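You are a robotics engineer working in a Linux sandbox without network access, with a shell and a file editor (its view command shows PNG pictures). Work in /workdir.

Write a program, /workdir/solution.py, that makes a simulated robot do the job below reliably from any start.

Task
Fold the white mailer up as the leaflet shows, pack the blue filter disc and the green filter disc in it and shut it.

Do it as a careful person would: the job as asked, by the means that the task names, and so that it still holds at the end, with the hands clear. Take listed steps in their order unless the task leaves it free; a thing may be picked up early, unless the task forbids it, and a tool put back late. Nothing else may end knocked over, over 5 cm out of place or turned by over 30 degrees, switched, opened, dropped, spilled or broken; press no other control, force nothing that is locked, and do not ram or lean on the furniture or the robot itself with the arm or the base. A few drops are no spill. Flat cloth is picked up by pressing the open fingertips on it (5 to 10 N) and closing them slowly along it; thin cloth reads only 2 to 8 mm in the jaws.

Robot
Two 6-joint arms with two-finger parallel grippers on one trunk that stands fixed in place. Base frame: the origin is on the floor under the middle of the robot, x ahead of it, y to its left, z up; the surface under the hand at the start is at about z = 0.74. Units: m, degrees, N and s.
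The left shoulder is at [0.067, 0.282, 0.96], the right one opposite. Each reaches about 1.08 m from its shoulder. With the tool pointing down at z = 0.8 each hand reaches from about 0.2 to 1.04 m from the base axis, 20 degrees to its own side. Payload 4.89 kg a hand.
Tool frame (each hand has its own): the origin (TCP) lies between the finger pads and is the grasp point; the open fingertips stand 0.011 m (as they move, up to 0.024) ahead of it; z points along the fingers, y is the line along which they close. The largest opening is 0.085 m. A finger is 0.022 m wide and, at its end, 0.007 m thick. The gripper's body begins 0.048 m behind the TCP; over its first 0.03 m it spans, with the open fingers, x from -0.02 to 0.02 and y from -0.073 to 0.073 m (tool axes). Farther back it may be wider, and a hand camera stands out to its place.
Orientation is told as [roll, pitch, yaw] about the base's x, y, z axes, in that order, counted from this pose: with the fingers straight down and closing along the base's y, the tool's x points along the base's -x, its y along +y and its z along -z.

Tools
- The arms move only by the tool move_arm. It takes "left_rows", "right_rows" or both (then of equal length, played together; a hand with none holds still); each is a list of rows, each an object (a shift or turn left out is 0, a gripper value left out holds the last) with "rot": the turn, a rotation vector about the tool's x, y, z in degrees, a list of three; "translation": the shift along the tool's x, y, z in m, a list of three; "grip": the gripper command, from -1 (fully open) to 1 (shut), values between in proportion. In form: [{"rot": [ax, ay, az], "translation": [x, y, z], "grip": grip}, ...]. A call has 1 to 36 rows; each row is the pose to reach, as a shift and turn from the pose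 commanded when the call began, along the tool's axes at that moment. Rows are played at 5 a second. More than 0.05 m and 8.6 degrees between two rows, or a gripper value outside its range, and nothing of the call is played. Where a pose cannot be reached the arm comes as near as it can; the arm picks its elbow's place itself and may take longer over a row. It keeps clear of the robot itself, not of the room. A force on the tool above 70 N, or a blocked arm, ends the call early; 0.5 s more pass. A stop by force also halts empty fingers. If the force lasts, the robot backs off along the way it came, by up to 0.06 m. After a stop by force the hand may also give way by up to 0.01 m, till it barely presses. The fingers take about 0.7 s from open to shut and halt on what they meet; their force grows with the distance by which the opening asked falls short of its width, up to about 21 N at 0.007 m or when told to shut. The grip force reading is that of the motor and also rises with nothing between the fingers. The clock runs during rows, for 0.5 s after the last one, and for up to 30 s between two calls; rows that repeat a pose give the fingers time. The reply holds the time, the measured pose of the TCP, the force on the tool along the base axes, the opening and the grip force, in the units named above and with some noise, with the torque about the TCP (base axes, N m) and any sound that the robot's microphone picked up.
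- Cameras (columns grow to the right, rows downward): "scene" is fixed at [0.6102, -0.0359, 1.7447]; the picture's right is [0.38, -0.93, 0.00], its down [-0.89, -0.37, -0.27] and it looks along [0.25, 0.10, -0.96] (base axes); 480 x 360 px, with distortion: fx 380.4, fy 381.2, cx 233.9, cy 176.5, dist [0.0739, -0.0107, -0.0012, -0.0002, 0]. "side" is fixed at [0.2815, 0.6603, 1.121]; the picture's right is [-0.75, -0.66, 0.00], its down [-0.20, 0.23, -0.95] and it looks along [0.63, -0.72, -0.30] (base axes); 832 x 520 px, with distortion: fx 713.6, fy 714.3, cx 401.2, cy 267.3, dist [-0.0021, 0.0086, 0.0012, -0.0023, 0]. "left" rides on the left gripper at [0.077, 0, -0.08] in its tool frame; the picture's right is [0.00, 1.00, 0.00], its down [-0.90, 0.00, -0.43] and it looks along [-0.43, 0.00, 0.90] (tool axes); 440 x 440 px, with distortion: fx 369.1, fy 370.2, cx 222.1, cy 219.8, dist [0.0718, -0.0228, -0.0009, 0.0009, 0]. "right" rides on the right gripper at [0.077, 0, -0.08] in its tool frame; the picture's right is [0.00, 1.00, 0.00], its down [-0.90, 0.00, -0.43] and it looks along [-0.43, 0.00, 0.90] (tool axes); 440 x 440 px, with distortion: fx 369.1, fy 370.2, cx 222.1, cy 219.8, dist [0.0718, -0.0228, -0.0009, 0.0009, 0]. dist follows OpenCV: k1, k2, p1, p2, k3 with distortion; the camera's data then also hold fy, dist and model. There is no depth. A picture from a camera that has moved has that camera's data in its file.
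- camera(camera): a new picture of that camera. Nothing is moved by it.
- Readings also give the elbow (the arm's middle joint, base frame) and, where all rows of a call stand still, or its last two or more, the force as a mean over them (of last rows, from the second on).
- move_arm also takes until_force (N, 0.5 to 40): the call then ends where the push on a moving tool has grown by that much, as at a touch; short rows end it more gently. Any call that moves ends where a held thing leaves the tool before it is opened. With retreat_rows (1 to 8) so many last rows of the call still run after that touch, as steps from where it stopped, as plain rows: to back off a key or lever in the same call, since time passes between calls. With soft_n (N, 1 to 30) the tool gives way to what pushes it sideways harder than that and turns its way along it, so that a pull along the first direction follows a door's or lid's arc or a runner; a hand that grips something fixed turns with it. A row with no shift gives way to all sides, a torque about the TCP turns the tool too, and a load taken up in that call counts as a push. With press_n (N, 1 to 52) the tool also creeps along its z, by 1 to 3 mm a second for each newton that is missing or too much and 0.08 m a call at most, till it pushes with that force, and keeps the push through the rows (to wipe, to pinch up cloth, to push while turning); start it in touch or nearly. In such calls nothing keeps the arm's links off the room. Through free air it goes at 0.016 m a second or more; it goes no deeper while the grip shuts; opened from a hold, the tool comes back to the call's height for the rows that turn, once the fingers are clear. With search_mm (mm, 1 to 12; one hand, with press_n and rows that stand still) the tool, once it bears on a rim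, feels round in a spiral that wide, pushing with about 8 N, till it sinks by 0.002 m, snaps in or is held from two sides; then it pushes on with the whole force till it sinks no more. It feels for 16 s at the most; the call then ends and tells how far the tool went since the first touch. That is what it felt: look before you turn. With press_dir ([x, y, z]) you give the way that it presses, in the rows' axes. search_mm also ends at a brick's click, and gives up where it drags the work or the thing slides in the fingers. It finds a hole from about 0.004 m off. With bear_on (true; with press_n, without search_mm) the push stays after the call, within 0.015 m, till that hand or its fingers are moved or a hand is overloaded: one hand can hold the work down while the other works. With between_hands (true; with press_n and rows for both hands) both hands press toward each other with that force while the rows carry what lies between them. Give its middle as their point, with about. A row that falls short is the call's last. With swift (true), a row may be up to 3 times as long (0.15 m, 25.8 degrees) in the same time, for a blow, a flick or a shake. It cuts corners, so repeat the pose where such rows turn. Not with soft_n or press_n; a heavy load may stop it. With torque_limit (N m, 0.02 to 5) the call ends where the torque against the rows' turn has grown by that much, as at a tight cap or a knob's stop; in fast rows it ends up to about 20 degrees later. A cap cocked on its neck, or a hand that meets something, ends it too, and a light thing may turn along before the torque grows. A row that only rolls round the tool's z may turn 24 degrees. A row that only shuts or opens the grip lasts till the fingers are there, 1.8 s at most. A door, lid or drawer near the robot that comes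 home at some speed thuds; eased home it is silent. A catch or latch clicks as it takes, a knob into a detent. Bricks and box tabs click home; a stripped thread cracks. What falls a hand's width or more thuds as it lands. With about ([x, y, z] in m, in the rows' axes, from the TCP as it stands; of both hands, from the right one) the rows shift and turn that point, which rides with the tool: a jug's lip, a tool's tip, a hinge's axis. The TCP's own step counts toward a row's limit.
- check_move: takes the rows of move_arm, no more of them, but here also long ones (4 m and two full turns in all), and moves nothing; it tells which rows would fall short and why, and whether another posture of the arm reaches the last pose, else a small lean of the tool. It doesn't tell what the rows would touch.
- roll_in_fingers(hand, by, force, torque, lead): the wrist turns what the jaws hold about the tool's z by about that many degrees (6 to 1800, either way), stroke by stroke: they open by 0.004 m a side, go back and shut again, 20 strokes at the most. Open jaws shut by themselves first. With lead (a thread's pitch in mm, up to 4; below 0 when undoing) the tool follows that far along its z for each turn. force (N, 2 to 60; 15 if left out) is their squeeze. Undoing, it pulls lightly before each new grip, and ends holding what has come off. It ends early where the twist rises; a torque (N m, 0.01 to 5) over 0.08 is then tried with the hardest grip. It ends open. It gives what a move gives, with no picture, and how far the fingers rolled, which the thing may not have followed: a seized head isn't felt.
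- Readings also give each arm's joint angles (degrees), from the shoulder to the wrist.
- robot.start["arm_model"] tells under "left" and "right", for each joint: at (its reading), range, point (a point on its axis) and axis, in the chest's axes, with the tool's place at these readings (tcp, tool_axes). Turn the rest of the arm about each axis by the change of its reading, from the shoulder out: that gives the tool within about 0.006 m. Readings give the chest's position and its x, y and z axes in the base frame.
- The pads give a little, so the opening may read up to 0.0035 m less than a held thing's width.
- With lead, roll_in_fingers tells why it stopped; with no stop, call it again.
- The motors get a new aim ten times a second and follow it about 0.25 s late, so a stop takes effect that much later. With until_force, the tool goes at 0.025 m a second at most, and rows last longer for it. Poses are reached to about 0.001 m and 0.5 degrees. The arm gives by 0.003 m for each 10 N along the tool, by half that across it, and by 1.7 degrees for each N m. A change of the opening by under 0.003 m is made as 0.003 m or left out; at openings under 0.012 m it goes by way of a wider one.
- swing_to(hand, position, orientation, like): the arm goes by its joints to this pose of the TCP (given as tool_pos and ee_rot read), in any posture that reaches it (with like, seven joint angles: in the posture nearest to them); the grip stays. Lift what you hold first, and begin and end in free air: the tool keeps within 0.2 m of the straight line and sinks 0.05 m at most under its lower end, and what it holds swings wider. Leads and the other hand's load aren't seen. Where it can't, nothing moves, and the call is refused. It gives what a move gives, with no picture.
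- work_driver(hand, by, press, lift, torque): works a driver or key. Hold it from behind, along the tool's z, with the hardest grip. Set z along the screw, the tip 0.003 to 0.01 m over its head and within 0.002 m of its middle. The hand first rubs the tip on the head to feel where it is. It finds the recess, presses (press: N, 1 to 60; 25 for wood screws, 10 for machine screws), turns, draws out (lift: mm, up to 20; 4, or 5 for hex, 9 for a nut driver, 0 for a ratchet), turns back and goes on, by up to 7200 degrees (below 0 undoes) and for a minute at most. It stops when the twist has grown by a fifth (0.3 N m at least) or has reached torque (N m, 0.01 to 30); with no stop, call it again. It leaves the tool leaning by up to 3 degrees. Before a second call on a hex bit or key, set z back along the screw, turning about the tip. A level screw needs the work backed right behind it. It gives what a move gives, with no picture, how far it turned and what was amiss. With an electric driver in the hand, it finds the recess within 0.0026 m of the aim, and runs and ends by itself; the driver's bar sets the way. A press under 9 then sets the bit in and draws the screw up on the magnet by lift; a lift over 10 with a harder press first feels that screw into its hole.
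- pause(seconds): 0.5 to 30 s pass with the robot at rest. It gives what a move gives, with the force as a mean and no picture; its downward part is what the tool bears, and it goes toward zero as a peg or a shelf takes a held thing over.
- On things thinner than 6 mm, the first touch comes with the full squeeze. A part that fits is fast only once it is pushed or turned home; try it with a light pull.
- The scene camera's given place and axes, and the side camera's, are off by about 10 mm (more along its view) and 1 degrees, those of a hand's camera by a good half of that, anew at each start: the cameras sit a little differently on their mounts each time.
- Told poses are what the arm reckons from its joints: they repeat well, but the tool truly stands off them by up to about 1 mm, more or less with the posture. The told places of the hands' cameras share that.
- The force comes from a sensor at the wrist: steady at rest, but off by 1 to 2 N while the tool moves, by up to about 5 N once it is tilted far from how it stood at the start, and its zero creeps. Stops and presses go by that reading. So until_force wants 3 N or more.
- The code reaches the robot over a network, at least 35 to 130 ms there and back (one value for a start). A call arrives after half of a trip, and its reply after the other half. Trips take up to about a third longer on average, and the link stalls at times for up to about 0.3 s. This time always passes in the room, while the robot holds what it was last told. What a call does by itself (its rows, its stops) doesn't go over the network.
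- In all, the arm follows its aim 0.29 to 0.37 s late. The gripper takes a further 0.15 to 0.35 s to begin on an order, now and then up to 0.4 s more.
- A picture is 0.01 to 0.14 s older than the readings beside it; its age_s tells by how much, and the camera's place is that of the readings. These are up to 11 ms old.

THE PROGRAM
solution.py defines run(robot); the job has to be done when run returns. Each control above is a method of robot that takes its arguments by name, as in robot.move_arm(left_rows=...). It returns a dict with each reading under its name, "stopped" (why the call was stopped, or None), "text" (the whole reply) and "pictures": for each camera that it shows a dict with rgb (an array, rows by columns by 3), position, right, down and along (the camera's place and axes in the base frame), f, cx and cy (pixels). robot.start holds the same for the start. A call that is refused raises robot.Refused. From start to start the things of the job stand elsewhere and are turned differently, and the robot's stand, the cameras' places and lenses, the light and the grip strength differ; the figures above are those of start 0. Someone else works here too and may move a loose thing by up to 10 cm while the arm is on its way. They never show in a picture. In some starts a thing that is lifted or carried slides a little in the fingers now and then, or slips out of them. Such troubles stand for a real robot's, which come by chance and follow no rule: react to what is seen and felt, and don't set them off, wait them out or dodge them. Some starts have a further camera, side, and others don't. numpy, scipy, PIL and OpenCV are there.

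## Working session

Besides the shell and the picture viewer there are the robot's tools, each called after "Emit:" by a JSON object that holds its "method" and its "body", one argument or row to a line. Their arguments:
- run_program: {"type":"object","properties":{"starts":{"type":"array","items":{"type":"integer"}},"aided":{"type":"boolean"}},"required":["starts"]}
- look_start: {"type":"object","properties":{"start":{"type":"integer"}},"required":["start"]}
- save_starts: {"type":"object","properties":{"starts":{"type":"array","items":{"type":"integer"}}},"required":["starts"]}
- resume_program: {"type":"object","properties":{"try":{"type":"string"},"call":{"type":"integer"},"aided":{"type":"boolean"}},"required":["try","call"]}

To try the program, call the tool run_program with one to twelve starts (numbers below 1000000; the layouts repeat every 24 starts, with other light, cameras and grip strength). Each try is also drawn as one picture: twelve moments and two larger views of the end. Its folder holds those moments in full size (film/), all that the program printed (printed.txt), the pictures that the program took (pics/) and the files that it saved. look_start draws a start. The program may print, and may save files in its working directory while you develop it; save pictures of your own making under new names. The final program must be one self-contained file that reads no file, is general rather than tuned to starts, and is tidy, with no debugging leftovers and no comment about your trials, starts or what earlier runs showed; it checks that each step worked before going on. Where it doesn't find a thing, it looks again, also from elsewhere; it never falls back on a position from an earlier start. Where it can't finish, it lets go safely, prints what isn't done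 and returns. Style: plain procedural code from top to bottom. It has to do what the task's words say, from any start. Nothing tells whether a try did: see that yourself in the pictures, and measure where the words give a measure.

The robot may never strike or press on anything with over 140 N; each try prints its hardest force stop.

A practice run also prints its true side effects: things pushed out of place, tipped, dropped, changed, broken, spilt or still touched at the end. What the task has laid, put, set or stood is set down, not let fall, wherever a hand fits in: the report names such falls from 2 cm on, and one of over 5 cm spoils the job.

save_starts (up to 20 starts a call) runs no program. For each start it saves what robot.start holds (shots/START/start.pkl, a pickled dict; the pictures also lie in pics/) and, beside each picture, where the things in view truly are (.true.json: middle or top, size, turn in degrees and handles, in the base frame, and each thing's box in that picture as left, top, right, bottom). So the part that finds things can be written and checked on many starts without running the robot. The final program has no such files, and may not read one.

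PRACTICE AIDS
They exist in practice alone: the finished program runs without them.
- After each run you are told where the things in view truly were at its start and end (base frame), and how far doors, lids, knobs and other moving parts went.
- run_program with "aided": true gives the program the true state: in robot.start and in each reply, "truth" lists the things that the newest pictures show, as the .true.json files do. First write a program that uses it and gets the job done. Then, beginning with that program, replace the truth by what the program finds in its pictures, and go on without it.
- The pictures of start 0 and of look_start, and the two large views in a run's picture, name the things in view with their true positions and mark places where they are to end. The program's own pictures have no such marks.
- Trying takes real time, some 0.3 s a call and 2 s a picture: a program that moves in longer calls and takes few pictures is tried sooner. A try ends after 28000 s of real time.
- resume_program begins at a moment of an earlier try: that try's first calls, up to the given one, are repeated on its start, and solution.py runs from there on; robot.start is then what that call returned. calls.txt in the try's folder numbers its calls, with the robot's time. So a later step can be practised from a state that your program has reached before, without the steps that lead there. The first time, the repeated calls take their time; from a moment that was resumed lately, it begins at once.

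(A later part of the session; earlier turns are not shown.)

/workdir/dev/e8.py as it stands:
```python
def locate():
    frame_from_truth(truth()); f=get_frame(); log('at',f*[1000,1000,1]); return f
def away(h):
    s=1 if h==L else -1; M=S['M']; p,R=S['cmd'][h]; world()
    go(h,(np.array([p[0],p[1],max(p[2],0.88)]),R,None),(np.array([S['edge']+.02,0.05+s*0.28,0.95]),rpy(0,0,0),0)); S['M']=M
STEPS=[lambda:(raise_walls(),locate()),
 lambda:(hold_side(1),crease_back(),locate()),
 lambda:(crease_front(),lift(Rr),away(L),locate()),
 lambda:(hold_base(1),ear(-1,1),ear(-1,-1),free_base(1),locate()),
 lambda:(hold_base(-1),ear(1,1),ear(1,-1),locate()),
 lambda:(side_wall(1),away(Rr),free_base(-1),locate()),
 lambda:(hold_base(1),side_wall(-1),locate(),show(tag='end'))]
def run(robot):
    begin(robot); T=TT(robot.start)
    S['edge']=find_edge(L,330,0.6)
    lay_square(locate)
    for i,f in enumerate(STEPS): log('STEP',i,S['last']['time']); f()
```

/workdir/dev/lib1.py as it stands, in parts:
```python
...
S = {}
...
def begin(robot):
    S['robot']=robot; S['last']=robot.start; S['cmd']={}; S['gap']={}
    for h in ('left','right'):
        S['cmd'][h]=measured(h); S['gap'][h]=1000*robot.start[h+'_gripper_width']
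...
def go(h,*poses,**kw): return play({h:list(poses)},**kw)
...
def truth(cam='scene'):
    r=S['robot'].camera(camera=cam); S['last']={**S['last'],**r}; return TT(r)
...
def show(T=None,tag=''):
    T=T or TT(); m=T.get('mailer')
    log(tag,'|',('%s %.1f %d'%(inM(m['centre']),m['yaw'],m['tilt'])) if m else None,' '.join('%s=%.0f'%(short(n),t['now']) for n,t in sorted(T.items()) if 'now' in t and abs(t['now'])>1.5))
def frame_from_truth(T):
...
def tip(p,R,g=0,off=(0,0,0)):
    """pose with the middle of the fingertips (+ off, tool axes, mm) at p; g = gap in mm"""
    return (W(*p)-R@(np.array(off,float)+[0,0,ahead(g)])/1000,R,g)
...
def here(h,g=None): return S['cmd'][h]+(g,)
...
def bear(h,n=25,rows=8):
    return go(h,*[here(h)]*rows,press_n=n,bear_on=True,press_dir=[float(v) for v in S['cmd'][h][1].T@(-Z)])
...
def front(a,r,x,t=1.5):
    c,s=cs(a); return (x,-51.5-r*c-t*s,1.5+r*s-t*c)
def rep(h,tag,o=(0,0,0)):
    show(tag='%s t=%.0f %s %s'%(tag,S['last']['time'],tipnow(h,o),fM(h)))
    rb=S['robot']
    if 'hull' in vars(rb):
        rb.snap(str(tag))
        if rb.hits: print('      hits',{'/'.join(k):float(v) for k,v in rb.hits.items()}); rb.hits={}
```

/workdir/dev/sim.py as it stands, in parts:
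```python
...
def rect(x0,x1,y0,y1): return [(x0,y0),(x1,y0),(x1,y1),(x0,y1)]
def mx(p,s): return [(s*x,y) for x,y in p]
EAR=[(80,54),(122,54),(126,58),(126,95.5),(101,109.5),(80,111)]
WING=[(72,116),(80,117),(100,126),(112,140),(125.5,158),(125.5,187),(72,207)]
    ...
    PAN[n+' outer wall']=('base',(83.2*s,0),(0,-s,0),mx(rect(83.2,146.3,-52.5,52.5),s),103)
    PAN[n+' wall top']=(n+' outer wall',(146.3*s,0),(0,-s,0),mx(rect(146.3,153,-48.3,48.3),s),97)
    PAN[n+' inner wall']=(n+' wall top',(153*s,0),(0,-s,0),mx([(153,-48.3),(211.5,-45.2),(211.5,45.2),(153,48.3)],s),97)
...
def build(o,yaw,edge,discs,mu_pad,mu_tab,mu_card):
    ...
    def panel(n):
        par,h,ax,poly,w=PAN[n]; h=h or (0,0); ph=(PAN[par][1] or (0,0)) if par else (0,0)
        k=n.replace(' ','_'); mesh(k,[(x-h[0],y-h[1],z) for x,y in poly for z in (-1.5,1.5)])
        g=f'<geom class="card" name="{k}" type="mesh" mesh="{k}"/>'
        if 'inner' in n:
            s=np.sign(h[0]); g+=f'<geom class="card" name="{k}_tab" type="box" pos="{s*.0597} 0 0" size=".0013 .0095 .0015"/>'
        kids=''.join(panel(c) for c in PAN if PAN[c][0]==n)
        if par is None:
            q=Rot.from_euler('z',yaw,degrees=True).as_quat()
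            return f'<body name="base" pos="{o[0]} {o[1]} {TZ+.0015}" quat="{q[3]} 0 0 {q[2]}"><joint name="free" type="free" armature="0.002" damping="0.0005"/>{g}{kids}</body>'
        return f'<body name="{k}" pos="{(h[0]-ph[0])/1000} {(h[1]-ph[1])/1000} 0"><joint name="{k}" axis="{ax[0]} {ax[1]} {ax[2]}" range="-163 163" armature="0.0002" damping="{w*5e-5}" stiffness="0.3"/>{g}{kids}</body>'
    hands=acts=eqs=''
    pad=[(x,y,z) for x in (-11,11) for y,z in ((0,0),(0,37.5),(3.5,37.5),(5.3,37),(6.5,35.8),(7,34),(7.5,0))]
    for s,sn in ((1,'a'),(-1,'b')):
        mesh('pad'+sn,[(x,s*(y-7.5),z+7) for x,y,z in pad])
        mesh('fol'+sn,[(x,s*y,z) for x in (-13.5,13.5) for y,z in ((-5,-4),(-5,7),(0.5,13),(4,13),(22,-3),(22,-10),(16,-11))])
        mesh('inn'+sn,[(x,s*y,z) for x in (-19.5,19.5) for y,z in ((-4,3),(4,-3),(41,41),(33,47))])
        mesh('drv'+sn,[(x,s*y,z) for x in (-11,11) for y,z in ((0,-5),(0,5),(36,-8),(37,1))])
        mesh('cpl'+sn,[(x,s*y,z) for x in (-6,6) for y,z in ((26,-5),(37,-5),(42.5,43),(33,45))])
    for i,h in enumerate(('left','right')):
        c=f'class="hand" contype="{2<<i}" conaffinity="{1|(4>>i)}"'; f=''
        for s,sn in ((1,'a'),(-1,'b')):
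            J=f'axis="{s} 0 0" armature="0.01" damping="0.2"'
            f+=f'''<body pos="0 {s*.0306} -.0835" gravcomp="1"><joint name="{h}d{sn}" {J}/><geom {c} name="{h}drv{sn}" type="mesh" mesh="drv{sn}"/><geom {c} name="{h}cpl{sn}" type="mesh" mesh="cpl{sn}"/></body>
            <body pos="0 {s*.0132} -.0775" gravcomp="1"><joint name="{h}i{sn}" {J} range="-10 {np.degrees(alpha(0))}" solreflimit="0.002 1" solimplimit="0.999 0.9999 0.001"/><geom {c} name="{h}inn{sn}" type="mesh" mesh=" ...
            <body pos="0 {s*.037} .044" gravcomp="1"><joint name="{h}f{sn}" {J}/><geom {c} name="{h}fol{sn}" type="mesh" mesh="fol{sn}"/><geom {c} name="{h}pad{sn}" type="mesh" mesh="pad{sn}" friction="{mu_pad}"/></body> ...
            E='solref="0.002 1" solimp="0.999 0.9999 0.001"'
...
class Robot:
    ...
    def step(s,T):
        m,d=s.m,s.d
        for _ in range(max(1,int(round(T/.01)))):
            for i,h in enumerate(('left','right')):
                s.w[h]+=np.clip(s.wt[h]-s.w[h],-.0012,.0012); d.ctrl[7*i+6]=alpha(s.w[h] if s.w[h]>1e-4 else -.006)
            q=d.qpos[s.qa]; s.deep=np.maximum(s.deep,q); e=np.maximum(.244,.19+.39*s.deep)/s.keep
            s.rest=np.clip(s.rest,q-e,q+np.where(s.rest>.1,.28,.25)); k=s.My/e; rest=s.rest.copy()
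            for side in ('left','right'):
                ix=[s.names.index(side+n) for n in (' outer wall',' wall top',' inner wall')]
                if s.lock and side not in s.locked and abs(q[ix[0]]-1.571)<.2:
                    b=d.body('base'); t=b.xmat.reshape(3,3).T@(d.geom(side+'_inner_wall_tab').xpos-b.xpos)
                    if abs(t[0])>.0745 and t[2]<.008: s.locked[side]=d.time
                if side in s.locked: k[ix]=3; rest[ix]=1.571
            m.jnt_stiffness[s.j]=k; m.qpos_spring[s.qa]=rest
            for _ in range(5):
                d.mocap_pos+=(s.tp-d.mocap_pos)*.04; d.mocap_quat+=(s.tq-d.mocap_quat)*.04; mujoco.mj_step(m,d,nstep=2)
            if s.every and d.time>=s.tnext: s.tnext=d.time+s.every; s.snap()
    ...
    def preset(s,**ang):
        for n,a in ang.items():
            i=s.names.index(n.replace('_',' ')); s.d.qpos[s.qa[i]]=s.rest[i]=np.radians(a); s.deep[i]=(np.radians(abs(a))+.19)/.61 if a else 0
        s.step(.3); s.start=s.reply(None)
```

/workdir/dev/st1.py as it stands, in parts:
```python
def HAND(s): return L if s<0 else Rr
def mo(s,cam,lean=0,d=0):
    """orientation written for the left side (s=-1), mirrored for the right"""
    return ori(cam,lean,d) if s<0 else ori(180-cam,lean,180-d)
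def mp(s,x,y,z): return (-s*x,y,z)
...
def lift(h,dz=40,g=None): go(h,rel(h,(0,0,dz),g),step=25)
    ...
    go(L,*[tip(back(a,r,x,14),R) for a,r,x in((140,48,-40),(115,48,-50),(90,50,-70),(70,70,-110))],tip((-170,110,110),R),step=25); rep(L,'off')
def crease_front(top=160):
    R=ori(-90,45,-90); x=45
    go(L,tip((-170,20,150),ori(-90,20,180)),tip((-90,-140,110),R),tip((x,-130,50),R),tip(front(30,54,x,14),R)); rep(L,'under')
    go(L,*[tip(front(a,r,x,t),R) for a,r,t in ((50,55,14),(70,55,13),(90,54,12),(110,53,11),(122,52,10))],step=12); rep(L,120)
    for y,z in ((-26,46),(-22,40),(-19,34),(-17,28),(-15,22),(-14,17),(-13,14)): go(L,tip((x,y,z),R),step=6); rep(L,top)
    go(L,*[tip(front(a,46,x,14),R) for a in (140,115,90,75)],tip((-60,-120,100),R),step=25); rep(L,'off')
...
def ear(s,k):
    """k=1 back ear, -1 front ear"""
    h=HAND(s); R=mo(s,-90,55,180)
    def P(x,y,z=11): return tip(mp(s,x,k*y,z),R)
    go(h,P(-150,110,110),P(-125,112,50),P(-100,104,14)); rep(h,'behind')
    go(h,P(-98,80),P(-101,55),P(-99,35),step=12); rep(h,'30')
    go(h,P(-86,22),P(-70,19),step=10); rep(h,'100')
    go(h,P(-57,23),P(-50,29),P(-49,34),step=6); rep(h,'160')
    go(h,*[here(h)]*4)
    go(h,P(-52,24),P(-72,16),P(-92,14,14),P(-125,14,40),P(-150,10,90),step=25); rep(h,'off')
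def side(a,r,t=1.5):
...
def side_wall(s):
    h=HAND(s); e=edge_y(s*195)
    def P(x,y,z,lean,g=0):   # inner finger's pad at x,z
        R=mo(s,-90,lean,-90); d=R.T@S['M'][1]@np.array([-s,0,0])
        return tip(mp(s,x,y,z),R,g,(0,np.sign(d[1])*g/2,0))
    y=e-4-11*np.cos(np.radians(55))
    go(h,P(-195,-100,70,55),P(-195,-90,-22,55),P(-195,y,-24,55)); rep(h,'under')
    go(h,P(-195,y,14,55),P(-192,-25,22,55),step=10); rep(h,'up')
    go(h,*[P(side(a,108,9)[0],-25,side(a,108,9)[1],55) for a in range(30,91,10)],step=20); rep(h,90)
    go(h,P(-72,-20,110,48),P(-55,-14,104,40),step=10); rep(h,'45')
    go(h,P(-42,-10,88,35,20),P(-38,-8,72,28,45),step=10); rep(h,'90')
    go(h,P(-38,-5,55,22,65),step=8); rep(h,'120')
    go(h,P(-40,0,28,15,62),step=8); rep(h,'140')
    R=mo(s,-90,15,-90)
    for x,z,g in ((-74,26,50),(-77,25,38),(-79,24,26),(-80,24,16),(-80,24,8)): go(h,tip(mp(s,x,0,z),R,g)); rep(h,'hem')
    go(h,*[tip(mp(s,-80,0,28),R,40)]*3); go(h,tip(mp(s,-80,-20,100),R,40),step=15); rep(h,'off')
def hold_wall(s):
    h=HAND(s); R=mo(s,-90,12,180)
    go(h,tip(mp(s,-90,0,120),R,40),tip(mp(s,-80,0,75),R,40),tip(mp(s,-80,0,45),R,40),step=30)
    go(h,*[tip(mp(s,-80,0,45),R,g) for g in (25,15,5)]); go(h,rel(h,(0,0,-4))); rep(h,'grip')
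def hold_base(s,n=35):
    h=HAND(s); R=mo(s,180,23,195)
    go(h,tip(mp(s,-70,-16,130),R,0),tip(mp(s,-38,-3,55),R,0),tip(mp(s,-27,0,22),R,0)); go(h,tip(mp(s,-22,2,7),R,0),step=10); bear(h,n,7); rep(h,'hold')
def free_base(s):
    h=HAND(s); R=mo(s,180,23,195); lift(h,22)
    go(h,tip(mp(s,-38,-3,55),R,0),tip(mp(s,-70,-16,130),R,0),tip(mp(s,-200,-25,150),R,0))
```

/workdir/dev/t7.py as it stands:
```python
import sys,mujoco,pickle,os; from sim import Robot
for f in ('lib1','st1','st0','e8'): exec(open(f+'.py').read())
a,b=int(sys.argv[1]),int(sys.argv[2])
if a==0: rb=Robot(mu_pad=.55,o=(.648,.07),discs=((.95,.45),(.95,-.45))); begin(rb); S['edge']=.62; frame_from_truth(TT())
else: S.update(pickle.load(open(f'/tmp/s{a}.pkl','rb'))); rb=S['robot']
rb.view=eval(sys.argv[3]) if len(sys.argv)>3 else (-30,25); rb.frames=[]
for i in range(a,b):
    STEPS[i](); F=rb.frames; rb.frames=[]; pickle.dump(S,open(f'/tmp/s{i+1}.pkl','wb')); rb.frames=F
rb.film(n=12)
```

```bash
cd /workdir/dev; python3 - <<'E'
s=open('sim.py').read()
s=s.replace("(126,95.5),(101,109.5),(80,111)]","(126,95.5),(104,110.5),(80,111)]")
s=s.replace("mx(rect(146.3,153,-48.3,48.3),s),97)","mx(rect(146.3,153,-48.3,48.3),s),103)")
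s=s.replace('range="-163 163" armature="0.0002"','range="-170 170" frictionloss="{w*1e-4}" solreffriction="0.004 1" solimpfriction="0.999 0.9999 0.001" armature="0.0002"')
s=s.replace("s.deep=np.maximum(s.deep,q); e=np.maximum(.244,.19+.39*s.deep)/s.keep","s.deep=np.maximum(s.deep,abs(q)); e=np.maximum(.244,.19+.39*s.deep)/s.keep/.889")
s=s.replace("s.rest=np.clip(s.rest,q-e,q+np.where(s.rest>.1,.28,.25)); k=s.My/e","s.rest=np.clip(s.rest,q-e,q+e); k=.9*s.My/e")
s=s.replace("((26,-5),(37,-5),(42.5,43),(33,45))","((26,-5),(38,-5),(45,15),(43.5,43),(33,45))")
s=s.replace("if abs(t[0])>.0745 and t[2]<.008","if abs(t[0])>.075 and t[2]<.004")
s=s.replace("s.d.qpos[s.qa[i]]=s.rest[i]=np.radians(a);","s.d.qpos[s.qa[i]]=np.radians(a); s.rest[i]=np.radians(a)*.9;")
open('sim.py','w').write(s)
s=open('st1.py').read()
a=s.index('def hold_wall')
s=s[:a]+'''def hold_base(s,n=35):
    h=HAND(s); R=mo(s,-90,6,-130)
    go(h,tip(mp(s,-30,-14,110),R,0),tip(mp(s,-16,-8,22),R,0)); go(h,tip(mp(s,-15,-8,7),R,0),step=10); bear(h,n,7); rep(h,'hold')
def free_base(s):
    h=HAND(s); R=mo(s,-90,6,-130); lift(h,22)
    go(h,tip(mp(s,-30,-14,110),R,0),tip(mp(s,-150,-25,130),R,0))
def straddle(s,n=30):
    h=HAND(s); R=mo(s,-90,8,-90)
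    go(h,tip(mp(s,-80,-18,100),R,36),tip(mp(s,-80,-6,22),R,36),step=30); go(h,tip(mp(s,-80,-4,8),R,36),step=10); bear(h,n,7); rep(h,'straddle')
def unstraddle(s):
    h=HAND(s); R=mo(s,-90,8,-90); lift(h,22); go(h,tip(mp(s,-80,-18,100),R,36),tip(mp(s,-150,-25,130),R,0))
def square(s):
    h=HAND(s); R=mo(s,180,12,180)
    go(h,tip(mp(s,-100,-10,110),R,42),tip(mp(s,-80,-1,72),R,42)); rep(h,'above')
    for z in (64,61,59,57): go(h,tip(mp(s,-80,-1,z),R,42)); rep(h,'sq')
    lift(h,40); rep(h,'off')
'''
s=s.replace("go(h,P(-57,23),P(-50,29),P(-49,34),step=6)","go(h,P(-57,23),P(-50,28),P(-49,31),step=6)")
s=s.replace("""    for y,z in ((-26,46),(-22,40),(-19,34),(-17,28),(-15,22),(-14,17),(-13,14)): go(L,tip((x,y,z),R),step=6); rep(L,top)""","""    go(L,*[tip(front(a,51,x),R,0,(11,0,0)) for a in (130,140,150,top)],step=8); rep(L,top)
    for k in range(2): go(L,tip(front(top,51,x),R,0,(11,0,0)),step=8); rep(L,top)
    lift(L,15)""")
open('st1.py','w').write(s)
s=open('e8.py').read()
a=s.index(' lambda:(hold_base(-1),ear(1,1)'); b=s.index('def run')
s=s[:a]+''' lambda:(hold_base(-1),ear(1,1),ear(1,-1),free_base(-1),square(1),locate()),
 lambda:(straddle(-1),side_wall(1),unstraddle(-1),locate()),
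 lambda:(straddle(1),side_wall(-1),locate(),show(tag='end'))]
'''+s[b:]
open('e8.py','w').write(s)
E
python3 t7.py 0 7 2>&1 | cut -c1-200 | sed 's/  */ /g' | awk 'NR>22' | grep -v '^behind\|^30 \|^100 \|^under'
```

```text
at [646.7 69.2 -90.9]
120 t=53 [ 45. -33.2 51.5] [ 0.1 -2.1 1.2] | [-0.1 1.5 1.5] -91.3 0 BW=88 FW=114 LBE=-10 RBE=-10
160 t=55 [45.1 3.5 29.1] [ 0.6 -1.8 4.4] | [-0.1 2.2 1.5] -91.5 0 BW=88 FW=158 LBE=-10 LFE=-32 RBE=-10 RFE=-32
160 t=56 [45.1 3.8 28.1] [ 0.9 -1.2 4.6] | [-0.1 2.2 1.5] -91.5 0 BW=88 FW=159 LBE=-10 LFE=-33 RBE=-10 RFE=-33
160 t=56 [45. 3.8 28.1] [ 1.1 -0.8 4.7] | [-0.1 2.2 1.5] -91.5 0 BW=88 FW=159 LBE=-10 LFE=-33 RBE=-10 RFE=-33
off t=60 [ -60. -119.2 99.2] [-0. -0. 0.] | [-0.1 2.5 1.6] -91.6 0 BW=88 FW=86 LBE=-10 LFE=-8 RBE=-10 RFE=-8
at [649.2 69.5 -91.6]
hold t=68 [15.2 -8.3 3.7] [-1.4 2.1 34.8] | [ 0.1 -0.1 1.5] -91.6 0 BW=84 FW=86 LBE=-10 LFE=-8 RBE=-10 RFE=-8
 hits {'left_back_ear/leftfolb': 1.3}
 hits {'left_lid_wing/leftdrvb': 5.7}
160 t=76 [-48.5 30.9 10.9] [-0.3 -1.6 0.8] | [-0.2 -1.8 1.5] -90.3 0 BW=79 FW=86 LBE=169 LFE=-8 RBE=-10 RFE=-8
off t=79 [-149.8 10.2 89.8] [-0. -0. 0.] | [-0.2 -1.8 1.5] -90.3 0 BW=81 FW=86 LBE=88 LFE=-8 RBE=-10 RFE=-8
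 hits {'left_front_ear/leftfolb': 0.9}
160 t=86 [-48.6 -30.9 10.8] [-0.8 1.1 0.3] | [ 0.2 -0.9 1.5] -90.9 0 BW=83 FW=79 LBE=88 LFE=160 RBE=-10 RFE=-8
off t=89 [-149.7 -10.2 89.8] [-0. 0. 0.] | [ 0.2 -1. 1.5] -90.9 0 BW=84 FW=79 LBE=88 LFE=83 RBE=-10 RFE=-8
at [648.3 69.3 -90.9]
hold t=96 [-15.2 -8.3 3.7] [ 1.4 2.1 34.8] | [-0.1 -0.1 1.5] -90.9 0 BW=84 FW=79 LBE=88 LFE=83 RBE=-10 RFE=-8
 hits {'right_lid_wing/rightdrva': 7.3}
160 t=104 [48.5 30.9 10.9] [ 0.3 -1.7 0.7] | [ 0.2 -1.8 1.5] -92.2 0 BW=79 FW=79 LBE=88 LFE=83 RBE=169 RFE=-8
off t=107 [149.8 10.2 89.8] [ 0. -0. 0.] | [ 0.2 -1.7 1.5] -92.2 0 BW=81 FW=79 LBE=88 LFE=83 RBE=88 RFE=-8
 hits {'right_front_ear/rightfola': 1.3}
160 t=114 [ 48.6 -30.9 10.9] [0.8 1.1 0.3] | [ 0.2 -1.7 1.5] -92.2 0 BW=83 FW=80 LBE=88 LFE=83 RBE=88 RFE=159
off t=117 [149.7 -10.2 89.8] [0. 0. 0.] | [ 0.1 -1.7 1.5] -92.2 0 BW=84 FW=80 LBE=88 LFE=83 RBE=88 RFE=82
above t=123 [80. -1. 72.] [ 0. -0. 0.] | [ 0.2 -1.7 1.6] -92.2 0 BW=83 FW=80 LBE=88 LFE=83 RBE=88 RFE=82
sq t=123 [80. -1. 64.] [ 0. -0. 0.] | [ 0.2 -1.6 1.6] -92.2 0 BW=83 FW=80 LBE=88 LFE=83 RBE=88 RFE=82
sq t=124 [80. -1. 61.] [ 0. -0. 0.] | [ 0.2 -1.6 1.6] -92.2 0 BW=82 FW=80 LBE=88 LFE=83 RBE=88 RFE=82
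sq t=124 [80.1 -1.1 59.8] [ 0.1 -0.6 2. ] | [ 0.2 -1.6 1.6] -92.2 0 BW=82 FW=80 LBE=88 LFE=83 RBE=87 RFE=82
sq t=125 [80.3 -1.4 59.5] [ 0.4 -3.1 8.2] | [ 0.2 -1.6 1.7] -92.2 0 BW=83 FW=80 LBE=88 LFE=83 RBE=87 RFE=82
off t=126 [79.9 -0.7 96.2] [0. 0. 0.] | [ 0.2 -1.5 1.6] -92.1 0 BW=83 FW=80 LBE=88 LFE=83 RBE=88 RFE=82
at [646.8 69.2 -92.1]
straddle t=130 [-80. -4.3 4.3] [-0.3 3.2 30.1] | [ 0. -0.1 1.6] -92.1 0 BW=83 FW=80 LBE=88 LFE=83 RBE=88 RFE=82
up t=135 [192.1 -25.6 22. ] [ 0.5 -1.9 -0.7] | [-0. 0.6 1.6] -91.6 0 BW=84 FW=80 LBE=88 LFE=83 RBE=88 RFE=82 RIW=5 ROW=21 RWT=6
 hits {'right_inner_wall/rightfola': 2.2}
90 t=137 [ 92.3 -24.4 109.6] [ 1. -0.2 0.3] | [-0. 0.8 1.6] -91.4 0 BW=84 FW=79 LBE=88 LFE=83 RBE=89 RFE=88 RIW=7 ROW=85 RWT=7
45 t=139 [ 55. -14.2 104.6] [ 1. -0.5 1.9] | [-0. 0.6 1.6] -91.5 0 BW=84 FW=79 LBE=88 LFE=83 RBE=90 RFE=90 RIW=20 ROW=90 RWT=30
90 t=140 [60.4 -8.5 73.6] [ 0.1 -0.2 6.2] | [-0. 0.6 1.6] -91.5 0 BW=83 FW=79 LBE=88 LFE=83 RBE=90 RFE=88 RIW=24 ROW=85 RWT=72
120 t=141 [70.1 -4.5 53.6] [-0.9 -0.9 2. ] | [0.1 0.6 1.6] -91.5 0 BW=83 FW=79 LBE=88 LFE=83 RBE=90 RFE=89 RIW=43 ROW=85 RWT=74
140 t=142 [71.1 0.2 27.8] [-0.9 -0.3 1.5] | [0.1 0.5 1.6] -91.5 0 BW=84 FW=80 LBE=88 LFE=83 RBE=90 RFE=89 RIW=61 ROW=88 RWT=79
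hem t=143 [73.9 0. 26. ] [-1.2 -0.1 1.4] | [0.2 0.5 1.6] -91.5 0 BW=84 FW=80 LBE=88 LFE=83 RBE=90 RFE=89 RIW=71 ROW=88 RWT=78
hem t=143 [76.9 -0. 25. ] [-1.5 -0.1 1.4] | [0.2 0.5 1.6] -91.6 0 BW=84 FW=80 LBE=88 LFE=83 RBE=90 RFE=89 RIW=81 ROW=89 RWT=77
hem t=144 [78.9 0. 23.9] [-2.1 0.2 1. ] | [0.3 0.4 1.6] -91.6 0 BW=84 FW=80 LBE=88 LFE=83 RBE=90 RFE=89 RIW=91 ROW=89 RWT=77
hem t=145 [79.9 0. 23.9] [-2.2 -0.1 0.9] | [0.3 0.4 1.6] -91.6 0 BW=84 FW=80 LBE=88 LFE=83 RBE=90 RFE=90 RIW=98 ROW=89 RWT=77
hem t=145 [80.6 -0.2 23.8] [ 0.8 -1.6 -0.2] | [0.4 0.1 1.6] -91.8 0 BW=84 FW=80 LBE=88 LFE=83 RBE=90 RFE=90 RIW=104 ROW=90 RWT=76
off t=148 [ 80.2 -19.9 99.6] [ 0. -0. 0.] | [0.5 0.1 1.6] -91.9 0 BW=84 FW=80 LBE=88 LFE=83 RBE=90 RFE=86 RIW=53 ROW=42 RWT=37
at [646.9 68.7 -91.9]
straddle t=153 [81.5 -5. 16.6] [ 6.3 -1.1 29. ] | [-14.6 4.6 1.6] -91.1 0 BW=81 FW=82 LBE=88 LFE=83 RBE=87 RFE=76 RIW=123 RWT=44
up t=158 [-192. -25.2 22. ] [-0.1 -0.5 -0.2] | [-14.2 5.3 15.8] -91.4 10 BW=81 FW=77 LBE=88 LFE=83 LOW=2 RBE=87 RFE=79 RIW=128 ROW=10 RWT=41
90 t=160 [-92.5 -25.3 109.8] [-1.5 -1.4 0.6] | [-7.3 6.6 36.8] -91.9 25 BW=81 FW=74 LBE=88 LFE=83 LOW=64 RBE=87 RFE=83 RIW=119 ROW=25 RWT=63
 hits {'left_outer_wall/leftfolb': 0.8}
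45 t=161 [-57. -15. 106.] [-9.9 -2.3 5.8] | [-0.5 10.5 41.7] -94.3 29 BW=43 FW=44 LBE=144 LFE=143 LOW=117 RBE=87 RFE=86 RIW=115 ROW=29 RWT=65
 hits {'left_outer_wall/leftfolb': 11.0, 'left_front_ear/leftfolb': 17.3}
90 t=162 [-60.1 -7.1 71.8] [-10.4 -0.3 5.9] | [-1.2 11.6 15.7] -94.6 10 BW=13 FW=15 LBE=142 LFE=143 LIW=-5 LOW=136 LWT=-4 RBE=87 RFE=86 RIW=117 ROW=10 RWT=66
120 t=163 [-69.8 -4.7 54.1] [-7.3 -0.2 3.3] | [ 6.7 12.6 1.6] -94.7 0 BW=15 FW=17 LBE=141 LFE=142 LIW=-2 LOW=134 LWT=3 RBE=87 RFE=86 RIW=116 RWT=67
 hits {'left_inner_wall/rightdrva': 1.7}
140 t=164 [-70.6 -1.9 38.9] [-7.9 -2.5 30.8] | [ 6.8 12.7 1.5] -94.7 0 LBE=85 LFE=79 LIW=-6 LOW=142 LWT=-6 RBE=87 RFE=86 RIW=116 RWT=67
 hits {'left_inner_wall/rightcpla': 1.0}
hem t=165 [-74.3 -0.4 31.7] [-10. -0.9 46. ] | [ 6.9 12.8 1.5] -94.7 0 FW=2 LBE=85 LFE=79 LIW=-6 LOW=142 LWT=-6 RBE=87 RFE=86 RIW=115 RWT=68
 hits {'left_inner_wall/rightcpla': 1.0}
hem t=166 [-77.5 0.4 24.6] [-10.4 0.4 44.8] | [ 7. 12.8 1.5] -94.7 0 FW=2 LBE=85 LFE=79 LIW=-6 LOW=142 LWT=-6 RBE=87 RFE=86 RIW=115 RWT=68
 hits {'left_inner_wall/rightcpla': 1.0}
hem t=166 [-79.7 0.8 19.8] [-11.5 0.9 33.6] | [ 7.1 12.7 1.5] -94.7 0 BW=11 FW=14 LBE=85 LFE=79 LIW=-2 LOW=137 LWT=-2 RBE=87 RFE=86 RIW=115 RWT=68
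 hits {'left_inner_wall/rightcpla': 0.8}
hem t=167 [-79.8 0.9 16.6] [-8.9 0.4 14.6] | [ 7.4 12.7 1.6] -94.7 0 BW=15 FW=17 LBE=83 LFE=76 LIW=-2 LOW=133 RBE=87 RFE=86 RIW=115 RWT=68
hem t=167 [-78.6 0.6 18.6] [-1.6 -0. 0.4] | [ 7.4 12.6 2.3] -94.6 1 BW=15 FW=18 LBE=73 LFE=67 LIW=-2 LOW=126 RBE=87 RFE=86 RIW=115 RWT=68
off t=170 [-79.3 -19.9 99.3] [ 0. -0. 0.] | [11.4 11.7 9.3] -94.0 5 BW=17 FW=20 LBE=59 LFE=52 LOW=120 RBE=87 RFE=86 RIW=115 ROW=8 RWT=68
at [658.2 56.9 -94. ]
end | [0. 0. 9.3] -94.0 5 BW=17 FW=20 LBE=59 LFE=52 LOW=120 RBE=87 RFE=86 RIW=115 ROW=8 RWT=68
```

```bash
cd /workdir/dev; python3 - <<'E'
s=open('st1.py').read()
a=s.index('def square')
s=s[:a]+'''def square(s):
    h=HAND(s); R=mo(s,-90,55,180)
    def P(x,y,z): return tip(mp(s,x,y,z),R)
    go(h,P(-150,100,80),P(-110,95,45),P(-66,85,42),P(-66,72,42)); go(h,P(-66,62,42),step=5); rep(h,'sqb')
    go(h,P(-66,85,42),P(-130,90,60),P(-170,0,90),P(-130,-90,60),P(-66,-85,48),P(-66,-72,48)); go(h,P(-66,-62,48),step=5); rep(h,'sqf')
    go(h,P(-66,-85,48),P(-130,-90,60)); rep(h,'off')
'''
s=s.replace("R=mo(s,-90,6,-130)","R=mo(s,-90,10,-110)").replace("-15,-8,7","-15,-6,7")
s=s.replace("def crease_front(top=160)","def crease_front(top=164)")
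a=s.index("    for x,z,g in ((-74,26,50)"); b=s.index("def hold_base")
s=s[:a]+'''    go(h,*[tip(mp(s,x,0,z),R,g) for x,z,g in ((-74,36,50),(-77,35,38),(-79,34,26))]); rep(h,'hem')
    for z,g in ((32,16),(30,7),(26,7),(22,7),(16,7)): go(h,tip(mp(s,-80,0,z),R,g)); rep(h,'hem')
    go(h,*[tip(mp(s,-80,0,22),R,40)]*3); go(h,tip(mp(s,-80,-20,100),R,40),step=15); rep(h,'off')
'''+s[b:]
s=s.replace("go(h,P(-40,0,28,15,62),step=8)","go(h,P(-42,0,38,15,62),step=8)")
open('st1.py','w').write(s)
s=open('e8.py').read()
s=s.replace("free_base(-1),square(1),","square(1),free_base(-1),")
open('e8.py','w').write(s)
E
python3 t7.py 2 6 2>&1 | cut -c1-200 | sed 's/  */ /g' | awk 'NR>22' | grep -v '^behind\|^30 \|^100 \|^under'
```

```text
at [645.6 68.2 -88.3]
hold t=97 [-15.2 -6.5 4.7] [ 1.2 3.6 34.9] | [-0. -0.1 1.5] -88.3 0 BW=83 FW=84 LBE=89 LFE=80 LLW=43 RBE=-10 RFE=-9
 hits {'right_back_ear/rightfola': 0.8}
 hits {'right_lid_wing/rightcpla': 5.8, 'right_lid_wing/rightdrva': 5.0}
160 t=104 [41.1 26.3 8.9] [ 7.6 -7.8 0.7] | [-21.8 -10.4 1.5] -88.7 0 BW=79 FW=84 LBE=89 LFE=80 LLW=43 RBE=171 RFE=-9 RLW=67
 hits {'right_lid_wing/rightcpla': 8.9}
off t=108 [147.5 10.9 89.4] [ 0. -0. 0.] | [-21.6 -10.5 1.5] -88.5 0 BW=82 FW=84 LBE=89 LFE=80 LLW=43 RBE=85 RFE=-9 RLW=28
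 hits {'right_lid_wing/rightcpla': 2.8}
160 t=114 [ 49.1 -30.7 11. ] [1.5 1.1 0.2] | [-21.4 -10.6 1.5] -88.5 0 BW=82 FW=80 LBE=89 LFE=80 LLW=43 RBE=85 RFE=121 RLW=28
off t=118 [149.4 -10.2 89.8] [0. 0. 0.] | [-21.4 -10.6 1.5] -88.6 0 BW=83 FW=80 LBE=89 LFE=80 LLW=43 RBE=85 RFE=60 RLW=28
sqb t=121 [66. 62. 42.] [-0. -0. -0.] | [-21.4 -10.6 1.5] -88.6 0 BW=83 FW=80 LBE=89 LFE=80 LLW=43 RBE=85 RFE=60 RLW=28
sqf t=124 [ 66.2 -62.1 48.1] [ 1.1 -0.6 -0.2] | [-21.4 -10.6 1.5] -88.5 0 BW=83 FW=91 LBE=89 LFE=80 LLW=43 RBE=85 RFE=71 RLW=28
 hits {'right/WALL': -0.44}
off t=125 [129.6 -89.9 59.9] [ 0. -0. 0.] | [-21.4 -10.6 1.5] -88.5 0 BW=83 FW=89 LBE=89 LFE=80 LLW=43 RBE=85 RFE=62 RLW=28
at [634.5 89.2 -88.5]
straddle t=132 [-80. -4.8 3.9] [ 0. 0.7 29.7] | [-0. -0.6 3.4] -88.6 8 BW=77 FW=89 LBE=89 LFE=80 LLW=37 RBE=85 RFE=62 RLW=28
 hits {'leftbox/left_lid_wing': 0.4}
 hits {'leftbox/left_lid_wing': 0.5}
up t=137 [192.1 -25.3 21.9] [ 0.5 -1.4 -0.9] | [-0.3 1.6 2.9] -87.0 5 BW=78 FW=81 LBE=89 LFE=80 LLW=35 RBE=85 RFE=63 RIW=6 RLW=28 ROW=21 RWT=7
 hits {'right_inner_wall/rightfola': 0.3}
90 t=139 [ 92.3 -25.2 110.3] [ 1. -1.4 2.2] | [-0.5 2.6 3.4] -86.3 6 BW=78 FW=70 LBE=89 LFE=80 LLW=35 RBE=88 RFE=87 RIW=8 RLW=28 ROW=83 RWT=9
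 hits {'right_inner_wall/rightfola': 2.1}
45 t=140 [ 55. -13.6 104. ] [ 1. -0.3 2. ] | [-0.6 2.6 3.8] -86.2 8 BW=78 FW=70 LBE=89 LFE=80 LLW=35 RBE=93 RFE=92 RIW=20 RLW=28 ROW=91 RWT=29
 hits {'right_inner_wall/rightfola': 1.7}
90 t=141 [60.4 -8.5 74.1] [ 0.3 -0.3 7.8] | [-0.6 2.6 3.8] -86.2 8 BW=78 FW=70 LBE=89 LFE=80 LLW=35 RBE=93 RFE=87 RIW=27 RLW=28 ROW=84 RWT=69
120 t=142 [69.6 -4.8 53.2] [-2.8 -1.4 2.5] | [-0.5 2.7 3.8] -86.2 7 BW=79 FW=70 LBE=89 LFE=80 LLW=35 RBE=89 RFE=87 RIW=73 RLW=28 ROW=83 RWT=48
140 t=143 [73.5 0.4 37.5] [-0.8 -0.1 1.4] | [-0.5 2.8 3.8] -86.1 8 BW=79 FW=69 LBE=89 LFE=80 LLW=35 RBE=89 RFE=88 RIW=82 RLW=28 ROW=87 RWT=55
hem t=144 [78.5 0.1 34.2] [-3.1 0.1 2.1] | [-0.4 2.7 3.8] -86.1 7 BW=79 FW=69 LBE=89 LFE=80 LLW=35 RBE=89 RFE=89 RIW=104 RLW=28 ROW=89 RWT=60
hem t=145 [79.6 -0. 32. ] [-5. -0. 2.] | [-0.3 2.5 3.8] -86.2 7 BW=79 FW=69 LBE=89 LFE=80 LLW=35 RBE=90 RFE=90 RIW=112 RLW=28 ROW=90 RWT=61
hem t=145 [80. -0.2 30.7] [-4.6 -0.4 3.5] | [-0.2 2.4 3.7] -86.3 7 BW=79 FW=68 LBE=89 LFE=80 LLW=35 RBE=90 RFE=90 RIW=117 RLW=28 ROW=90 RWT=63
hem t=146 [80.2 -0.1 26.8] [-3.3 -0.5 5.5] | [-0.1 2.3 3.6] -86.4 7 BW=79 FW=68 LBE=88 LFE=80 LLW=35 RBE=90 RFE=90 RIW=116 RLW=28 ROW=90 RWT=64
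hem t=147 [80.2 -0. 21.7] [-2.5 -0.7 4.6] | [-0. 2.2 3.6] -86.4 7 BW=79 FW=68 LBE=88 LFE=80 LLW=35 RBE=90 RFE=90 RIW=116 RLW=28 ROW=90 RWT=64
hem t=147 [80.3 -0. 16. ] [-1.7 -0.8 4.9] | [-0.1 2.1 3.6] -86.5 7 BW=79 FW=67 LBE=88 LFE=80 LLW=35 RBE=90 RFE=90 RIW=116 RLW=28 ROW=90 RWT=64
off t=150 [ 80.2 -19.9 99.6] [-0. -0. 0.] | [-0.1 2.1 3.8] -86.5 8 BW=79 FW=70 LBE=88 LFE=80 LLW=33 RBE=86 RFE=65 RIW=60 RLW=28 ROW=41 RWT=33
at [637. 89.3 -86.5]
```

```bash
cd /workdir/dev; python3 - <<'E'
s=open('sim.py').read()
s=s.replace("(45,15),(43.5,43)","(42,15),(43,43)")
open('sim.py','w').write(s)
s=open('st1.py').read()
a=s.index('def hold_base'); b=s.index('def straddle')
s=s[:a]+'''def hold_base(s,n=35):
    h=HAND(s); R=mo(s,180,14,205)
    go(h,tip(mp(s,-50,-16,120),R,0),tip(mp(s,-32,-3,55),R,0),tip(mp(s,-25,0,22),R,0)); go(h,tip(mp(s,-22,1,7),R,0),step=10); bear(h,n,7); rep(h,'hold')
def free_base(s):
    h=HAND(s); R=mo(s,180,14,205); lift(h,22)
    go(h,tip(mp(s,-32,-3,55),R,0),tip(mp(s,-50,-16,120),R,0),tip(mp(s,-180,-25,130),R,0))
'''+s[b:]
s=s.replace("""    go(h,P(-150,110,110),P(-125,112,50),P(-100,104,14)); rep(h,'behind')
    go(h,P(-98,80),P(-101,55),P(-99,35),step=12); rep(h,'30')
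    go(h,P(-86,22),P(-70,19),step=10); rep(h,'100')
    go(h,P(-57,23),P(-50,28),P(-49,31),step=6); rep(h,'160')
    go(h,*[here(h)]*4)
    go(h,P(-52,24),P(-72,16),P(-92,14,14),P(-125,14,40),P(-150,10,90),step=25); rep(h,'off')""",
"""    go(h,P(-160,110,110),P(-130,112,50),P(-104,104,14)); rep(h,'behind')
    go(h,P(-104,85),P(-107,65),P(-107,45),P(-100,29),P(-86,21),P(-70,19),P(-57,23),P(-50,29),P(-49,32),P(-49,32),P(-49,32),step=10); rep(h,'160')
    go(h,P(-52,24),P(-72,16),P(-92,14,14),P(-125,14,40),P(-160,10,90),step=25); rep(h,'off')""")
open('st1.py','w').write(s)
s=open('e8.py').read()
s=s.replace("square(1),free_base(-1),","free_base(-1),").replace("straddle(-1),side_wall(1)","straddle(-1),square(1),side_wall(1)")
open('e8.py','w').write(s)
E
python3 t7.py 2 6 2>&1 | cut -c1-200 | sed 's/  */ /g' | awk 'NR>7' | grep -v '^behind\|^30 \|^100 \|^under'
```

```text
hold t=67 [22.7 0.7 5.5] [-3.8 1.6 34.8] | [ 0.2 -0. 1.5] -91.6 0 BW=87 FW=83 LBE=-10 LFE=-9 RBE=-10 RFE=-9
160 t=74 [-49.2 31.7 11.3] [-0.3 -1.5 1.1] | [ 0.4 -0.1 1.6] -91.6 0 BW=80 FW=83 LBE=164 LFE=-9 RBE=-10 RFE=-9
 hits {'lid/rightdrvb': 0.6}
off t=76 [-159.7 10.2 89.7] [-0. -0. 0.] | [ 0.4 -0. 1.5] -91.6 0 BW=82 FW=83 LBE=86 LFE=-9 RBE=-10 RFE=-9
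160 t=82 [-49.2 -31.7 11.3] [-0.4 1.2 0.8] | [ 0.6 -0. 1.5] -91.7 0 BW=86 FW=80 LBE=86 LFE=164 RBE=-10 RFE=-9
 hits {'left_front_ear/leftfolb': 0.8, 'front_wall/rightcpla': 0.6}
off t=84 [-159.7 -10.2 89.7] [-0. 0. 0.] | [ 0.6 -0. 1.5] -91.7 0 BW=87 FW=80 LBE=86 LFE=85 RBE=-10 RFE=-9
at [649.2 69.1 -91.7]
hold t=92 [-22.7 0.7 5.5] [ 3.9 1.7 35. ] | [-0.1 -0.1 1.5] -91.7 0 BW=87 FW=80 LBE=86 LFE=85 RBE=-10 RFE=-9
160 t=100 [49.2 31.7 11.3] [ 0.4 -1.4 0.8] | [-0.3 -0.1 1.5] -91.7 0 BW=80 FW=80 LBE=86 LFE=85 RBE=164 RFE=-9
 hits {'right_back_ear/rightfola': 0.8, 'lid/leftdrva': 0.5}
off t=102 [159.7 10.2 89.7] [ 0. -0. 0.] | [-0.4 -0.1 1.6] -91.7 0 BW=81 FW=80 LBE=86 LFE=85 RBE=86 RFE=-9
160 t=108 [ 49.2 -31.7 11.3] [0.3 1.2 1. ] | [-0.4 -0.2 1.6] -91.7 0 BW=85 FW=80 LBE=86 LFE=85 RBE=86 RFE=164
 hits {'right_front_ear/rightfola': 0.5, 'front_wall/leftcplb': 0.6}
off t=110 [159.7 -10.2 89.8] [0. 0. 0.] | [-0.4 -0.2 1.5] -91.7 0 BW=86 FW=80 LBE=86 LFE=85 RBE=86 RFE=85
at [649.1 69.4 -91.7]
straddle t=119 [-80. -4.3 4.3] [-0.4 3.2 29.9] | [ 0. -0.2 1.6] -91.7 0 BW=85 FW=80 LBE=85 LFE=85 RBE=86 RFE=85
sqb t=122 [66.2 62.3 42.1] [0.4 1.8 0.5] | [ 0.6 -1.8 1.6] -92.7 0 BW=91 FW=80 LBE=85 LFE=85 L=4 RBE=86 RFE=85 RLW=10
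 hits {'right_lid_wing/rightinna': 3.0}
sqf t=125 [ 66.2 -63. 48.1] [ 0.6 -4.4 0.3] | [ 0.2 -0.1 1.6] -91.6 0 BW=86 FW=91 LBE=85 LFE=85 RBE=85 RFE=85
off t=126 [129.7 -89.2 59.8] [ 0. -0. 0.] | [ 0.2 -0.2 1.5] -91.7 0 BW=85 FW=89 LBE=85 LFE=85 RBE=85 RFE=85
up t=131 [192.1 -25.5 22. ] [ 0.7 -1.8 -0.6] | [0.1 0.6 1.6] -91.1 0 BW=85 FW=89 LBE=85 LFE=85 RBE=85 RFE=85 RIW=6 ROW=21 RWT=6
90 t=133 [ 92.3 -24.4 109.6] [ 1. -0.1 0.4] | [0.1 0.8 1.6] -91.0 0 BW=84 FW=87 LBE=85 LFE=85 RBE=89 RFE=89 RIW=7 ROW=85 RWT=7
45 t=135 [ 55. -14.2 104.6] [ 0.9 -0.4 1.9] | [0.1 0.6 1.6] -91.1 0 BW=84 FW=87 LBE=85 LFE=85 RBE=90 RFE=90 RIW=20 ROW=90 RWT=30
90 t=136 [60.4 -8.5 73.6] [ 0.1 -1.6 6. ] | [0.2 0.6 1.6] -91.1 0 BW=84 FW=87 LBE=85 LFE=85 RBE=89 RFE=89 RIW=24 ROW=85 RWT=72
120 t=137 [70.1 -4.6 53.6] [-1. -1.1 2.1] | [0.2 0.6 1.6] -91.1 0 BW=84 FW=87 LBE=85 LFE=85 RBE=89 RFE=89 RIW=40 ROW=83 RWT=78
140 t=138 [73.1 0.2 37.9] [-0.8 -0.6 1.9] | [0.2 0.6 1.6] -91.1 0 BW=85 FW=87 LBE=85 LFE=85 RBE=89 RFE=89 RIW=56 ROW=86 RWT=78
hem t=139 [78.8 0.1 33.9] [-2. -0.3 1.4] | [0.3 0.5 1.6] -91.2 0 BW=85 FW=87 LBE=85 LFE=85 RBE=89 RFE=90 RIW=88 ROW=88 RWT=75
hem t=140 [79.9 0. 31.8] [-2.3 -0.3 1.1] | [0.4 0.5 1.6] -91.2 0 BW=85 FW=87 LBE=85 LFE=85 RBE=90 RFE=90 RIW=96 ROW=89 RWT=77
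hem t=140 [80.5 -0.4 31. ] [ 0.4 -1.8 2.7] | [0.5 0.2 1.6] -91.4 0 BW=85 FW=87 LBE=85 LFE=85 RBE=90 RFE=90 RIW=100 ROW=90 RWT=80
hem t=141 [80.4 -0.1 26.8] [ 2.3 -1.5 5.2] | [0.5 0.1 1.6] -91.5 0 BW=84 FW=87 LBE=85 LFE=85 RBE=90 RFE=90 RIW=98 ROW=90 RWT=82
hem t=141 [80.4 0.1 22. ] [ 3.9 -1.1 4.9] | [0.5 0. 1.6] -91.5 0 BW=84 FW=87 LBE=85 LFE=85 RBE=90 RFE=90 RIW=97 ROW=90 RWT=83
hem t=142 [80.3 0. 16.1] [ 5.5 -1. 5.5] | [0.5 0. 1.6] -91.6 0 BW=84 FW=87 LBE=85 LFE=85 RBE=90 RFE=90 RIW=96 ROW=90 RWT=84
off t=145 [ 80.2 -20. 99.6] [ 0. -0. 0.] | [ 0.6 -0.1 1.6] -91.6 0 BW=84 FW=87 LBE=85 LFE=85 RBE=88 RFE=89 RIW=50 ROW=42 RWT=40
at [649. 68.8 -91.6]
```

```bash
cd /workdir/dev; awk '$2>160 && $2<169' ../runs/021_start4/calls.txt; cat > r5.py <<'E'
def run(robot):
    begin(robot); T=truth(); frame_from_truth(T); S['edge']=.6206; S['gap'][L]=S['gap'][Rr]=0
    free_base(-1); frame_from_truth(truth()); straddle(-1); square(1); side_wall(1); show(truth(),'end')
    print(' '.join(open('log.txt').read().split(' ')).replace('LBE=90 LFE=93 ','')[-3400:])
E
cat lib1.py st1.py r5.py > ../solution.py
```

```text
82 160.6 s move_arm
83 162.1 s move_arm
84 164.4 s move_arm
85 164.5 s camera
86 168.2 s move_arm
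```

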